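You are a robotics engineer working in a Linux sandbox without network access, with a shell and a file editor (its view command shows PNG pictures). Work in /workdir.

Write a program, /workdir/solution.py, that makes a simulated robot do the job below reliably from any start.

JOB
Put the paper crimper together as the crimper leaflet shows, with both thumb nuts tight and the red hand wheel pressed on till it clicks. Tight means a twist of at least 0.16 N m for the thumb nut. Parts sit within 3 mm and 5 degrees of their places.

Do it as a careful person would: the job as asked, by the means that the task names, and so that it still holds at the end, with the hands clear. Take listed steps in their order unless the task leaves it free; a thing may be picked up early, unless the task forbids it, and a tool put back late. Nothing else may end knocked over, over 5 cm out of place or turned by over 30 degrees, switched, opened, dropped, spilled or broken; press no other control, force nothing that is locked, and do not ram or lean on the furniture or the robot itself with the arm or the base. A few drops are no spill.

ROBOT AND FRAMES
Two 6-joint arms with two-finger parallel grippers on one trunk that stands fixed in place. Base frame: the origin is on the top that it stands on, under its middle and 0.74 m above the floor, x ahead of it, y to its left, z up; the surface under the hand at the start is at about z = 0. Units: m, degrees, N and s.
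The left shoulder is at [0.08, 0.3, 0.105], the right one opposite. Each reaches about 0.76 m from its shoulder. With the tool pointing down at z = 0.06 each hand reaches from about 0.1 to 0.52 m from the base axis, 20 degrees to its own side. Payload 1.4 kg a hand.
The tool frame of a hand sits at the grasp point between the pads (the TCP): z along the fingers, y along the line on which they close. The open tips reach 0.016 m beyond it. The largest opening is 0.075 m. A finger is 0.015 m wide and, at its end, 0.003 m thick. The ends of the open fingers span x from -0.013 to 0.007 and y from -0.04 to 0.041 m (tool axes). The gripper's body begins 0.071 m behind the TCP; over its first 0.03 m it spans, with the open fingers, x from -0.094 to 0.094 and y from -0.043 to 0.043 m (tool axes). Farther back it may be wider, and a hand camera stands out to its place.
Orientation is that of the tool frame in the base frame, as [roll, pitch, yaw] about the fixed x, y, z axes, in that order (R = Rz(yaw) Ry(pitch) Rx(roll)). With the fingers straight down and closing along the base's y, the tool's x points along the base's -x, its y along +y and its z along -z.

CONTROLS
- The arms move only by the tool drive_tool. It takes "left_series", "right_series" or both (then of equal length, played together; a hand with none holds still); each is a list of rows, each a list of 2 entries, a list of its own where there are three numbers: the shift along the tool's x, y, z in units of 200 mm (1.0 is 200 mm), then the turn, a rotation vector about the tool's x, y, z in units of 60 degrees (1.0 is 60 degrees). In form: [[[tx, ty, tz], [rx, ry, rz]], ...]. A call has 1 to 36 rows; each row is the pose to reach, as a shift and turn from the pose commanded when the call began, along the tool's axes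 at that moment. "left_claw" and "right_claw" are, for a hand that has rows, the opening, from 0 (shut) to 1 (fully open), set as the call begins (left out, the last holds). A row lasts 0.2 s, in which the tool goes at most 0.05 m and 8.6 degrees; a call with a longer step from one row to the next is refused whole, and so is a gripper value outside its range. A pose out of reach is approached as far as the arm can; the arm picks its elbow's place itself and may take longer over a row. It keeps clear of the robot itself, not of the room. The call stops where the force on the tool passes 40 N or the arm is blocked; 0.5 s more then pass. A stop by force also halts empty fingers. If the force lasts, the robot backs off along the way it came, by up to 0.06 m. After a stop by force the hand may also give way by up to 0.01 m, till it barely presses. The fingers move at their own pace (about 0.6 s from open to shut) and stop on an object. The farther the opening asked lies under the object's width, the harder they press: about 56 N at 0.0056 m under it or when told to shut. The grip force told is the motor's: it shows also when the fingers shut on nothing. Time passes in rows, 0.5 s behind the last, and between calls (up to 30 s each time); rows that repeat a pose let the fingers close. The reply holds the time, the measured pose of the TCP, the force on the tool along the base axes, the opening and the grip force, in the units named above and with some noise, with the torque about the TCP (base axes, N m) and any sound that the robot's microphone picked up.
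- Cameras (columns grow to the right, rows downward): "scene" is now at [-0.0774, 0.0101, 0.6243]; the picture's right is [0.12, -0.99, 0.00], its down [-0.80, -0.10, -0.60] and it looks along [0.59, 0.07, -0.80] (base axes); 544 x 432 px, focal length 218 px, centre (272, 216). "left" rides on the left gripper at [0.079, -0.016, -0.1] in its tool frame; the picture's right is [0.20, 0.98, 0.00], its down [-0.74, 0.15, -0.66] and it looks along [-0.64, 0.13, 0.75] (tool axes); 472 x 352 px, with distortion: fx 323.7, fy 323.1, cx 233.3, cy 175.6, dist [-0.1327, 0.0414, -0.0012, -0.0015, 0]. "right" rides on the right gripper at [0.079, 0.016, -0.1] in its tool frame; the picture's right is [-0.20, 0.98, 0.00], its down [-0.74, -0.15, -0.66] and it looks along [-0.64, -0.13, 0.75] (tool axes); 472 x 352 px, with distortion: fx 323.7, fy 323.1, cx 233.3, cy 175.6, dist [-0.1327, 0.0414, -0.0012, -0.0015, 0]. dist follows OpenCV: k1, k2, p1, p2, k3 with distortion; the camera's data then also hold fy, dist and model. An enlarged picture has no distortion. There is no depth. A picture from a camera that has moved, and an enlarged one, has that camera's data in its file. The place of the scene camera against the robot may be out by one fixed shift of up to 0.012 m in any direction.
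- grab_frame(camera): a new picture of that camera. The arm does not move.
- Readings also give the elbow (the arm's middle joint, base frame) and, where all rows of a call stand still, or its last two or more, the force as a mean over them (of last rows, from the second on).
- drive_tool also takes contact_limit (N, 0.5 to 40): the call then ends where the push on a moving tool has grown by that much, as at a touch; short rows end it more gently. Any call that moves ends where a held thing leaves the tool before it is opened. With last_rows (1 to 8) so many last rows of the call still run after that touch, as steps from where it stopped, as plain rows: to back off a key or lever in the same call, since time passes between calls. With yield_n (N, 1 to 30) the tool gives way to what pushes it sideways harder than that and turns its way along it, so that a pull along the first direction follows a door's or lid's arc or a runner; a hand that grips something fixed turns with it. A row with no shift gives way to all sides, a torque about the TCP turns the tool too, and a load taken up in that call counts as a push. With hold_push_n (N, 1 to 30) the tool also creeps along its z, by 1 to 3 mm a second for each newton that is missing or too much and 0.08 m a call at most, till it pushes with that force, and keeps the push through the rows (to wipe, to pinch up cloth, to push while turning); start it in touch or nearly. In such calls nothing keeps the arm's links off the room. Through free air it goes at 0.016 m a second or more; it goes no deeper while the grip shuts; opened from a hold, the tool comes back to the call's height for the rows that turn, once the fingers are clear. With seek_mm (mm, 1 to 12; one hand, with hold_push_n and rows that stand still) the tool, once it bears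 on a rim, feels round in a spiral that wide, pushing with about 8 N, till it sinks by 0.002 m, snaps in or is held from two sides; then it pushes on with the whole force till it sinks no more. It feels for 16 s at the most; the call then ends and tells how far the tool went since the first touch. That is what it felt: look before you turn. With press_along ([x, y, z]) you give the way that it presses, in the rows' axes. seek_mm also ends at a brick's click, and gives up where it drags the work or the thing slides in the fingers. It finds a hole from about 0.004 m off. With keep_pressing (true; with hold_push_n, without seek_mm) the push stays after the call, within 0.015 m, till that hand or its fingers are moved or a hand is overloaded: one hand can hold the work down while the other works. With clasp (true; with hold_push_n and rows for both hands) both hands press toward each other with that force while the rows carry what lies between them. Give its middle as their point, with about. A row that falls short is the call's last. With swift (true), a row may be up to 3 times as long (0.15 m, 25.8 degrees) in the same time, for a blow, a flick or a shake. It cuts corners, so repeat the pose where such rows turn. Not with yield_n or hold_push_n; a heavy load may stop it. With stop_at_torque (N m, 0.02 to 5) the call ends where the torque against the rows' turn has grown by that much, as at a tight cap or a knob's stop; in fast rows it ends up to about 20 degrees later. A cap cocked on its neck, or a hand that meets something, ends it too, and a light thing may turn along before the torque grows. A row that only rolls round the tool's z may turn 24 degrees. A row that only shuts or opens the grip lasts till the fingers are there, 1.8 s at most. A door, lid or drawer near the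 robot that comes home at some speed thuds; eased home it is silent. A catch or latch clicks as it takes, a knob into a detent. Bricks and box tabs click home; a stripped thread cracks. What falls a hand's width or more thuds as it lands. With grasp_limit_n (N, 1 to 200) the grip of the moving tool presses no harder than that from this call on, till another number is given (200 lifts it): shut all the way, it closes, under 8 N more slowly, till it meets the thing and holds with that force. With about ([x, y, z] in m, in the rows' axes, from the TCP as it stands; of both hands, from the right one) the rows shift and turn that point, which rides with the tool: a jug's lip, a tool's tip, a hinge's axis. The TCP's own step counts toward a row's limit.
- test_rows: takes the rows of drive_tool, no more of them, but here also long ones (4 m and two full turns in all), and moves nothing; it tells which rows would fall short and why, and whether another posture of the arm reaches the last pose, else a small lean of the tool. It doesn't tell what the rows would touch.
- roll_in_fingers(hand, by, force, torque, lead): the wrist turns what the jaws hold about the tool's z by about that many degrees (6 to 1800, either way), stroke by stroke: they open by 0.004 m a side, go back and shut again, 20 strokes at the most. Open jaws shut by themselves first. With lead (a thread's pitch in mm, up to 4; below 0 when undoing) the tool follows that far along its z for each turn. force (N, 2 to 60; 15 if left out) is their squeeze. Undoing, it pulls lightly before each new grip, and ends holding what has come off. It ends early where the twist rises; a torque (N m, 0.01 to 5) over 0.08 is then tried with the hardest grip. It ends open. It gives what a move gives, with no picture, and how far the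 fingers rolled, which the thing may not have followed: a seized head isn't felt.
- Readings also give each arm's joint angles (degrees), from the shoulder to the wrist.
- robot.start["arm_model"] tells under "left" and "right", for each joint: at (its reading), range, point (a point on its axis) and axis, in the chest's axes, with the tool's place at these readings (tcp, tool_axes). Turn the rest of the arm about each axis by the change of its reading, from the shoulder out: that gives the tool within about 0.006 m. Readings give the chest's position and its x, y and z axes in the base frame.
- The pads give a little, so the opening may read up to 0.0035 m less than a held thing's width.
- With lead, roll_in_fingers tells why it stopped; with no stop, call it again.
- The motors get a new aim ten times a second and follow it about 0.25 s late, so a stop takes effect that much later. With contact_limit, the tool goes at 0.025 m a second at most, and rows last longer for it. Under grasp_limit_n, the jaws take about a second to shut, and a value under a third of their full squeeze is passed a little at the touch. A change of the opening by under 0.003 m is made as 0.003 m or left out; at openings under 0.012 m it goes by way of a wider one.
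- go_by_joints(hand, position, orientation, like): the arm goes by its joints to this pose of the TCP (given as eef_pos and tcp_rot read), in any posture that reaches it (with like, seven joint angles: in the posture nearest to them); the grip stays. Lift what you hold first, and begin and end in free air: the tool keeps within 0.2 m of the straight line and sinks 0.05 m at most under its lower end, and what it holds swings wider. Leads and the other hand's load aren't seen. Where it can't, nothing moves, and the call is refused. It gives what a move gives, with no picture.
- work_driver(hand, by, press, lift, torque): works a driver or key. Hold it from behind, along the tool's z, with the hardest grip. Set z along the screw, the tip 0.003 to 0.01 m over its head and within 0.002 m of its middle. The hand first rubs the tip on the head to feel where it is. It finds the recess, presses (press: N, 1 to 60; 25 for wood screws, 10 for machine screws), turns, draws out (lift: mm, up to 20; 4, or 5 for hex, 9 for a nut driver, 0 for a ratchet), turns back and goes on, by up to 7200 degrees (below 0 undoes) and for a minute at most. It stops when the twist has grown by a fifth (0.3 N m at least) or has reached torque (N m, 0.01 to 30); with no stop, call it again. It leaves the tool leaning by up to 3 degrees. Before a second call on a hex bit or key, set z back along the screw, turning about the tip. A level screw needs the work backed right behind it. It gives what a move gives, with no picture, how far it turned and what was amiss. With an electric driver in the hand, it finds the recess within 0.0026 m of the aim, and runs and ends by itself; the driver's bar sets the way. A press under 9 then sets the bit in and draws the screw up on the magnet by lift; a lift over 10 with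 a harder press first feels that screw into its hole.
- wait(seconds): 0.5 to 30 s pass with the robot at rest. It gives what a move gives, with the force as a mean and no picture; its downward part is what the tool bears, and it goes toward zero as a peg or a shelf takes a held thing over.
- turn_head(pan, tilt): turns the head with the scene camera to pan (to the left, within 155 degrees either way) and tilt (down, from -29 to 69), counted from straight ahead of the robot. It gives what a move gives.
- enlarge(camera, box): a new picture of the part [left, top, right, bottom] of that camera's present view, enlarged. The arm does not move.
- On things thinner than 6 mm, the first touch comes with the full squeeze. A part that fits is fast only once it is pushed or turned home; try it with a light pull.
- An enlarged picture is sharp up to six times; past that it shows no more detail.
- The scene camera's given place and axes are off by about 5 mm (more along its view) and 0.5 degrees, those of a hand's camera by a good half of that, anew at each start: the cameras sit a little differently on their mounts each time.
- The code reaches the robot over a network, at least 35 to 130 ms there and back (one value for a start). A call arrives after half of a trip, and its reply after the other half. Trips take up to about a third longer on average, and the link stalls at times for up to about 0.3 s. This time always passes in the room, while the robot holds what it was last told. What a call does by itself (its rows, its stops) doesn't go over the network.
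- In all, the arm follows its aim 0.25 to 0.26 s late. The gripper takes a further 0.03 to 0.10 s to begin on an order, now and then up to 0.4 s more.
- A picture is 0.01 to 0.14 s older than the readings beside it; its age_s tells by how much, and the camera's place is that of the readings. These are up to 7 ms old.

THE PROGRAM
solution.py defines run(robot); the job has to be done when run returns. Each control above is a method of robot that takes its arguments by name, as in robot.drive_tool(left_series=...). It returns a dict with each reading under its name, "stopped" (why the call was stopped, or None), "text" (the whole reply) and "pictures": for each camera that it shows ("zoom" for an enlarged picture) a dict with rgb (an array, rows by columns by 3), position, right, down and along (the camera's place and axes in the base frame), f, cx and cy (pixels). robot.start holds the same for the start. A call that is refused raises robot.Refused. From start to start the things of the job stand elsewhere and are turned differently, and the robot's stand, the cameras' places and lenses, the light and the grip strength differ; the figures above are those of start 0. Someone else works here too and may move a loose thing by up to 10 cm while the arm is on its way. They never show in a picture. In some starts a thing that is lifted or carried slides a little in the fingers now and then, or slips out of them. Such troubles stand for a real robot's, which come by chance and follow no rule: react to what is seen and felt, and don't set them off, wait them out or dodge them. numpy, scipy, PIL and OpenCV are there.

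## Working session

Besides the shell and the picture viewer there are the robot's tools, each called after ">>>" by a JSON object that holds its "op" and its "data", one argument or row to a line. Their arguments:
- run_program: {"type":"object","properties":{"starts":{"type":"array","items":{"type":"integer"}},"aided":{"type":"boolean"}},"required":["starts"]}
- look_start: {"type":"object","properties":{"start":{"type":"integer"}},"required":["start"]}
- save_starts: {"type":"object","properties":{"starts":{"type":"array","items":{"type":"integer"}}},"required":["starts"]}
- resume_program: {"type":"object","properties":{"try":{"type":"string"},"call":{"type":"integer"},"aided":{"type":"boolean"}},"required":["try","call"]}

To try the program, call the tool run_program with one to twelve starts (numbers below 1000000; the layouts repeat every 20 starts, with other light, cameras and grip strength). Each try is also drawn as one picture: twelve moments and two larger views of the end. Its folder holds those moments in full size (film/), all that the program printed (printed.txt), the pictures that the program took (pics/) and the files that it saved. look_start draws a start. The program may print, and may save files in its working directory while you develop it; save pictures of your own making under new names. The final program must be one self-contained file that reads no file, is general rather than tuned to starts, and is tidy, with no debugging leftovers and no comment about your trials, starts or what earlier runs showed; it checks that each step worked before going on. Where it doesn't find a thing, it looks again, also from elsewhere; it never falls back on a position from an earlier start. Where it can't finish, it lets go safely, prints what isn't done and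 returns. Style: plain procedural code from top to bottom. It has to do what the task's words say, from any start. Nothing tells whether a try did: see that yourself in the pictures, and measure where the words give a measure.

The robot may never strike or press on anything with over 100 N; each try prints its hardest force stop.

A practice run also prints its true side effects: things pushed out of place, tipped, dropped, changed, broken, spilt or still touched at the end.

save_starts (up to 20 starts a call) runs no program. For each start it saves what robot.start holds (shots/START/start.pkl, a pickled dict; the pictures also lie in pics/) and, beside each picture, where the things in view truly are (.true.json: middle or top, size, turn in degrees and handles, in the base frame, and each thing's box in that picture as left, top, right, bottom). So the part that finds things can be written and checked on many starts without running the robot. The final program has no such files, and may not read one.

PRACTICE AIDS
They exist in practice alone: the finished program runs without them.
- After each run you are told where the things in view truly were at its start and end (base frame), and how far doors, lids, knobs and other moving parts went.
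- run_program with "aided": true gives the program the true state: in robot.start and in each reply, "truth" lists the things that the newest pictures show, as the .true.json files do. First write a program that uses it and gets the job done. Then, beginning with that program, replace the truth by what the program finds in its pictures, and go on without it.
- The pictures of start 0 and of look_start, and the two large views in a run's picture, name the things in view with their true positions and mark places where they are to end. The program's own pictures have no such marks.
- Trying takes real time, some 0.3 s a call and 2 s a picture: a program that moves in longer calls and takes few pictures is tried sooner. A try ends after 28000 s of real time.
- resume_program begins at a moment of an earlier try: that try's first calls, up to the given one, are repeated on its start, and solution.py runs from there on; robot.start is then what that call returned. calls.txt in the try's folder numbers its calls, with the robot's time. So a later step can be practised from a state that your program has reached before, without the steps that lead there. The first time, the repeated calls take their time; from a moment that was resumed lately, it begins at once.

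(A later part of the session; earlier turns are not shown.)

>>> {"op": "run_program", "data": {
  "starts": [210,211,212,213,214,215],
  "aided": false
}}

```text
start 210: the program ran to its end; ended at 1278 s after 1050 calls; force stops 0; side effects: none; picture: runs/054_start210/film.png
truly, at the start (base frame, m): driving roller middle [0.265, 0.09, 0.024], turned 11.0 degrees; idler roller middle [0.327, 0.096, 0.024], turned -6.0 degrees; pressure block middle [0.191, -0.22, 0.012], turned 65.0 degrees; pressure block middle [0.284, -0.283, 0.022], turned 152.0 degrees; bridge plate middle [0.363, -0.286, 0.023], turned -90.0 degrees; thumb nut middle [0.379, -0.103, 0.017], turned 48.0 degrees; thumb nut middle [0.416, -0.166, 0.017], turned -134.0 degrees; hand wheel middle [0.404, 0.086, 0.03], turned -180.0 degrees; crimper leaflet middle [0.583, -0.176, 0.133], turned -89.0 degrees; crimper project board middle [0.337, -0.1, 0.014], turned -90.0 degrees; crimper stand middle [0.305, -0.1, 0.064], turned -90.0 degrees; purple scrapbook album middle [0.617, 0.475, 0.048], turned -95.0 degrees; grey scrapbook album middle [0.617, 0.475, 0.016], turned -87.0 degrees; red twine spool middle [0.677, -0.63, 0.04], turned 90.0 degrees
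truly, at the end (base frame, m): driving roller middle [0.305, -0.109, 0.046], turned 0.0 degrees; idler roller middle [0.305, -0.099, 0.073], turned 0.0 degrees; pressure block middle [0.305, -0.155, 0.091], turned 90.0 degrees; pressure block middle [0.305, -0.046, 0.091], turned 91.0 degrees; bridge plate middle [0.306, -0.1, 0.107], turned -90.0 degrees; thumb nut middle [0.288, -0.155, 0.117], turned -87.0 degrees; thumb nut middle [0.322, -0.045, 0.117], turned -160.0 degrees; hand wheel middle [0.305, -0.176, 0.046], turned 180.0 degrees; crimper stand middle [0.305, -0.1, 0.064], turned -90.0 degrees; crimper project board middle [0.337, -0.1, 0.014], turned -90.0 degrees; purple scrapbook album middle [0.617, 0.475, 0.048], turned -95.0 degrees; grey scrapbook album middle [0.617, 0.475, 0.016], turned -87.0 degrees; crimper leaflet middle [0.583, -0.176, 0.133], turned -89.0 degrees
The crimper is put together.

start 211: the simulator could not run this start; take another

start 212: the program ran to its end; ended at 1411 s after 1179 calls; force stops 0; side effects: none; picture: runs/054_start212/film.png
truly, at the start (base frame, m): driving roller middle [0.265, 0.19, 0.024], turned 10.0 degrees; idler roller middle [0.327, 0.196, 0.024], turned -8.0 degrees; pressure block middle [0.192, -0.113, 0.007], turned -172.0 degrees; pressure block middle [0.18, 0.037, 0.007], turned -176.0 degrees; bridge plate middle [0.363, -0.186, 0.023], turned -90.0 degrees; thumb nut middle [0.445, -0.035, 0.017], turned -111.0 degrees; hand wheel middle [0.404, 0.186, 0.03], turned -180.0 degrees; crimper stand middle [0.305, 0.0, 0.064], turned -90.0 degrees; crimper project board middle [0.337, 0.0, 0.014], turned -90.0 degrees; crimper leaflet middle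 [0.58, 0.012, 0.133], turned -90.0 degrees; purple scrapbook album middle [0.617, 0.575, 0.048], turned -95.0 degrees; grey scrapbook album middle [0.617, 0.575, 0.016], turned -87.0 degrees; red twine spool middle [0.677, -0.53, 0.04], turned 90.0 degrees; green twine spool middle [0.637, -0.61, 0.04], turned 90.0 degrees
truly, at the end (base frame, m): driving roller middle [0.305, -0.009, 0.046], turned -1.0 degrees; idler roller middle [0.305, 0.001, 0.073], turned -1.0 degrees; pressure block middle [0.305, 0.056, 0.091], turned 90.0 degrees; pressure block middle [0.304, -0.055, 0.091], turned -90.0 degrees; bridge plate middle [0.306, 0.0, 0.107], turned -90.0 degrees; thumb nut middle [0.288, -0.055, 0.117], turned 84.0 degrees; thumb nut middle [0.323, 0.055, 0.117], turned -125.0 degrees; hand wheel middle [0.304, -0.076, 0.046], turned 179.0 degrees; purple scrapbook album middle [0.617, 0.575, 0.048], turned -95.0 degrees; grey scrapbook album middle [0.617, 0.575, 0.016], turned -87.0 degrees; green twine spool middle [0.637, -0.61, 0.04], turned 90.0 degrees; red twine spool middle [0.677, -0.53, 0.04], turned 90.0 degrees; crimper stand middle [0.305, 0.0, 0.064], turned -90.0 degrees; crimper project board middle [0.337, 0.0, 0.014], turned -90.0 degrees
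The crimper is put together.

start 213: the program ran to its end; ended at 1156 s after 899 calls; force stops 0; side effects: none; picture: runs/054_start213/film.png
truly, at the start (base frame, m): driving roller middle [0.215, 0.19, 0.024], turned 9.0 degrees; idler roller middle [0.277, 0.196, 0.024], turned -7.0 degrees; pressure block middle [0.174, 0.108, 0.023], turned -19.0 degrees; pressure block middle [0.25, -0.12, 0.022], turned -29.0 degrees; bridge plate middle [0.313, -0.186, 0.023], turned -90.0 degrees; thumb nut middle [0.371, -0.206, 0.017], turned -14.0 degrees; thumb nut middle [0.391, -0.164, 0.017], turned 177.0 degrees; hand wheel middle [0.354, 0.186, 0.03], turned -180.0 degrees; crimper leaflet middle [0.533, -0.01, 0.133], turned -88.0 degrees; crimper project board middle [0.287, 0.0, 0.014], turned -90.0 degrees; purple scrapbook album middle [0.567, 0.575, 0.048], turned -95.0 degrees; crimper stand middle [0.255, 0.0, 0.064], turned -90.0 degrees; red twine spool middle [0.627, -0.53, 0.04], turned 90.0 degrees; grey scrapbook album middle [0.567, 0.575, 0.016], turned -87.0 degrees; green twine spool middle [0.587, -0.61, 0.04], turned 90.0 degrees
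truly, at the end (base frame, m): driving roller middle [0.256, -0.009, 0.046], turned 180.0 degrees; idler roller middle [0.255, 0.001, 0.073], turned 0.0 degrees; pressure block middle [0.255, 0.054, 0.091], turned 90.0 degrees; pressure block middle [0.255, -0.056, 0.091], turned -91.0 degrees; bridge plate middle [0.256, 0.0, 0.107], turned -90.0 degrees; thumb nut middle [0.273, 0.055, 0.117], turned -17.0 degrees; thumb nut middle [0.238, -0.055, 0.117], turned 156.0 degrees; hand wheel middle [0.255, -0.076, 0.046], turned 180.0 degrees; purple scrapbook album middle [0.567, 0.575, 0.048], turned -95.0 degrees; grey scrapbook album middle [0.567, 0.575, 0.016], turned -87.0 degrees; green twine spool middle [0.587, -0.61, 0.04], turned 90.0 degrees; red twine spool middle [0.627, -0.53, 0.04], turned 90.0 degrees; crimper stand middle [0.255, 0.0, 0.064], turned -90.0 degrees; crimper project board middle [0.287, 0.0, 0.014], turned -90.0 degrees
The crimper is put together.

start 214: the program ran to its end; ended at 1215 s after 1016 calls; force stops 0; side effects: none; picture: runs/054_start214/film.png
truly, at the start (base frame, m): driving roller middle [0.265, 0.19, 0.024], turned 11.0 degrees; idler roller middle [0.327, 0.196, 0.024], turned -6.0 degrees; pressure block middle [0.189, 0.005, 0.007], turned 164.0 degrees; pressure block middle [0.278, -0.179, 0.023], turned -109.0 degrees; bridge plate middle [0.363, -0.186, 0.023], turned -90.0 degrees; thumb nut middle [0.39, 0.023, 0.017], turned -112.0 degrees; thumb nut middle [0.416, -0.214, 0.017], turned 94.0 degrees; hand wheel middle [0.404, 0.186, 0.03], turned -180.0 degrees; crimper stand middle [0.305, 0.0, 0.064], turned -90.0 degrees; crimper project board middle [0.337, 0.0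, 0.014], turned -90.0 degrees; crimper leaflet middle [0.577, 0.0, 0.133], turned -90.0 degrees; purple scrapbook album middle [0.617, 0.575, 0.048], turned -95.0 degrees; grey scrapbook album middle [0.617, 0.575, 0.016], turned -87.0 degrees; red twine spool middle [0.677, -0.53, 0.04], turned 90.0 degrees; green twine spool middle [0.637, -0.61, 0.04], turned 90.0 degrees
truly, at the end (base frame, m): driving roller middle [0.304, -0.009, 0.046], turned 179.0 degrees; idler roller middle [0.304, 0.001, 0.073], turned 179.0 degrees; pressure block middle [0.304, -0.054, 0.091], turned 88.0 degrees; pressure block middle [0.305, 0.054, 0.091], turned -91.0 degrees; bridge plate middle [0.305, -0.001, 0.107], turned -91.0 degrees; thumb nut middle [0.322, 0.055, 0.117], turned -130.0 degrees; thumb nut middle [0.286, -0.055, 0.117], turned 76.0 degrees; hand wheel middle [0.303, -0.076, 0.046], turned -1.0 degrees; purple scrapbook album middle [0.617, 0.575, 0.048], turned -95.0 degrees; grey scrapbook album middle [0.617, 0.575, 0.016], turned -87.0 degrees; green twine spool middle [0.637, -0.61, 0.04], turned 90.0 degrees; red twine spool middle [0.677, -0.53, 0.04], turned 90.0 degrees; crimper stand middle [0.304, 0.0, 0.064], turned -91.0 degrees; crimper project board middle [0.337, 0.0, 0.014], turned -90.0 degrees
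The crimper is put together.

start 215: the program ran to its end; ended at 1298 s after 1103 calls; force stops 0; side effects: none; picture: runs/054_start215/film.png
truly, at the start (base frame, m): driving roller middle [0.265, 0.19, 0.024], turned 11.0 degrees; idler roller middle [0.327, 0.196, 0.024], turned -5.0 degrees; pressure block middle [0.269, -0.218, 0.026], turned 24.0 degrees; pressure block middle [0.182, -0.12, 0.007], turned -150.0 degrees; bridge plate middle [0.363, -0.186, 0.023], turned -90.0 degrees; thumb nut middle [0.398, -0.083, 0.017], turned -2.0 degrees; thumb nut middle [0.455, -0.023, 0.017], turned 1.0 degrees; hand wheel middle [0.404, 0.186, 0.03], turned -180.0 degrees; crimper stand middle [0.305, 0.0, 0.064], turned -90.0 degrees; crimper project board middle [0.337, 0.0, 0.014], turned -90.0 degrees; crimper leaflet middle [0.577, 0.0, 0.133], turned -90.0 degrees; purple scrapbook album middle [0.617, 0.575, 0.048], turned -95.0 degrees; grey scrapbook album middle [0.617, 0.575, 0.016], turned -87.0 degrees; red twine spool middle [0.677, -0.53, 0.04], turned 90.0 degrees; green twine spool middle [0.637, -0.61, 0.04], turned 90.0 degrees
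truly, at the end (base frame, m): driving roller middle [0.305, -0.009, 0.046], turned 0.0 degrees; idler roller middle [0.305, 0.001, 0.073], turned 0.0 degrees; pressure block middle [0.305, 0.056, 0.091], turned 90.0 degrees; pressure block middle [0.305, -0.054, 0.091], turned 90.0 degrees; bridge plate middle [0.305, 0.0, 0.107], turned -90.0 degrees; thumb nut middle [0.322, 0.055, 0.117], turned -3.0 degrees; thumb nut middle [0.288, -0.055, 0.117], turned -59.0 degrees; hand wheel middle [0.305, -0.076, 0.046], turned 180.0 degrees; purple scrapbook album middle [0.617, 0.575, 0.048], turned -95.0 degrees; grey scrapbook album middle [0.617, 0.575, 0.016], turned -87.0 degrees; green twine spool middle [0.637, -0.61, 0.04], turned 90.0 degrees; crimper stand middle [0.305, 0.0, 0.064], turned -90.0 degrees; red twine spool middle [0.677, -0.53, 0.04], turned 90.0 degrees; crimper project board middle [0.337, 0.0, 0.014], turned -90.0 degrees
The crimper is put together.
```

```bash
cd /workdir; md5sum solution.py; for d in runs/054_start21*; do echo $d $(grep -c -i "left the tool" $d/calls.txt) $(grep -c -i "thud" $d/calls.txt) $(grep -c -i "snap" $d/calls.txt); done; tail -3 runs/054_start210/calls.txt | cut -c1-300
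```

```text
ed77a6c02dc089308c1c0e1dc51cd477  solution.py
runs/054_start210 0 0 0
runs/054_start211
runs/054_start212 0 0 0
runs/054_start213 0 0 0
runs/054_start214 0 0 0
runs/054_start215 0 0 0
1048 1277.5 s drive_tool
1049 1277.6 s enlarge
1050 1277.8 s enlargegrep: runs/054_start211/calls.txt: No such file or directory
grep: runs/054_start211/calls.txt: No such file or directory
grep: runs/054_start211/calls.txt: No such file or directory
```

View /workdir/runs/054_start214/film.png

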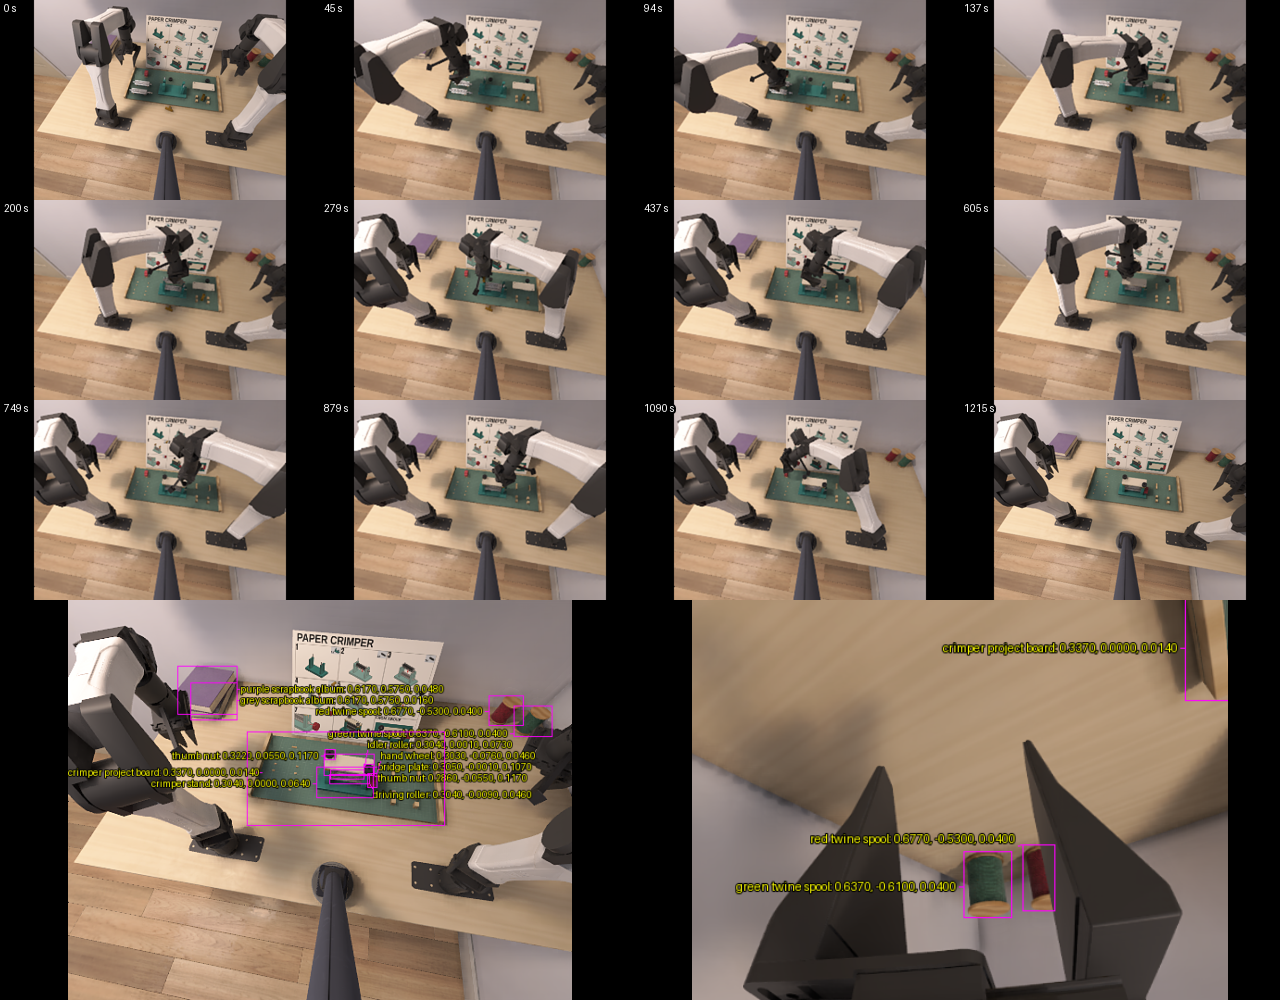

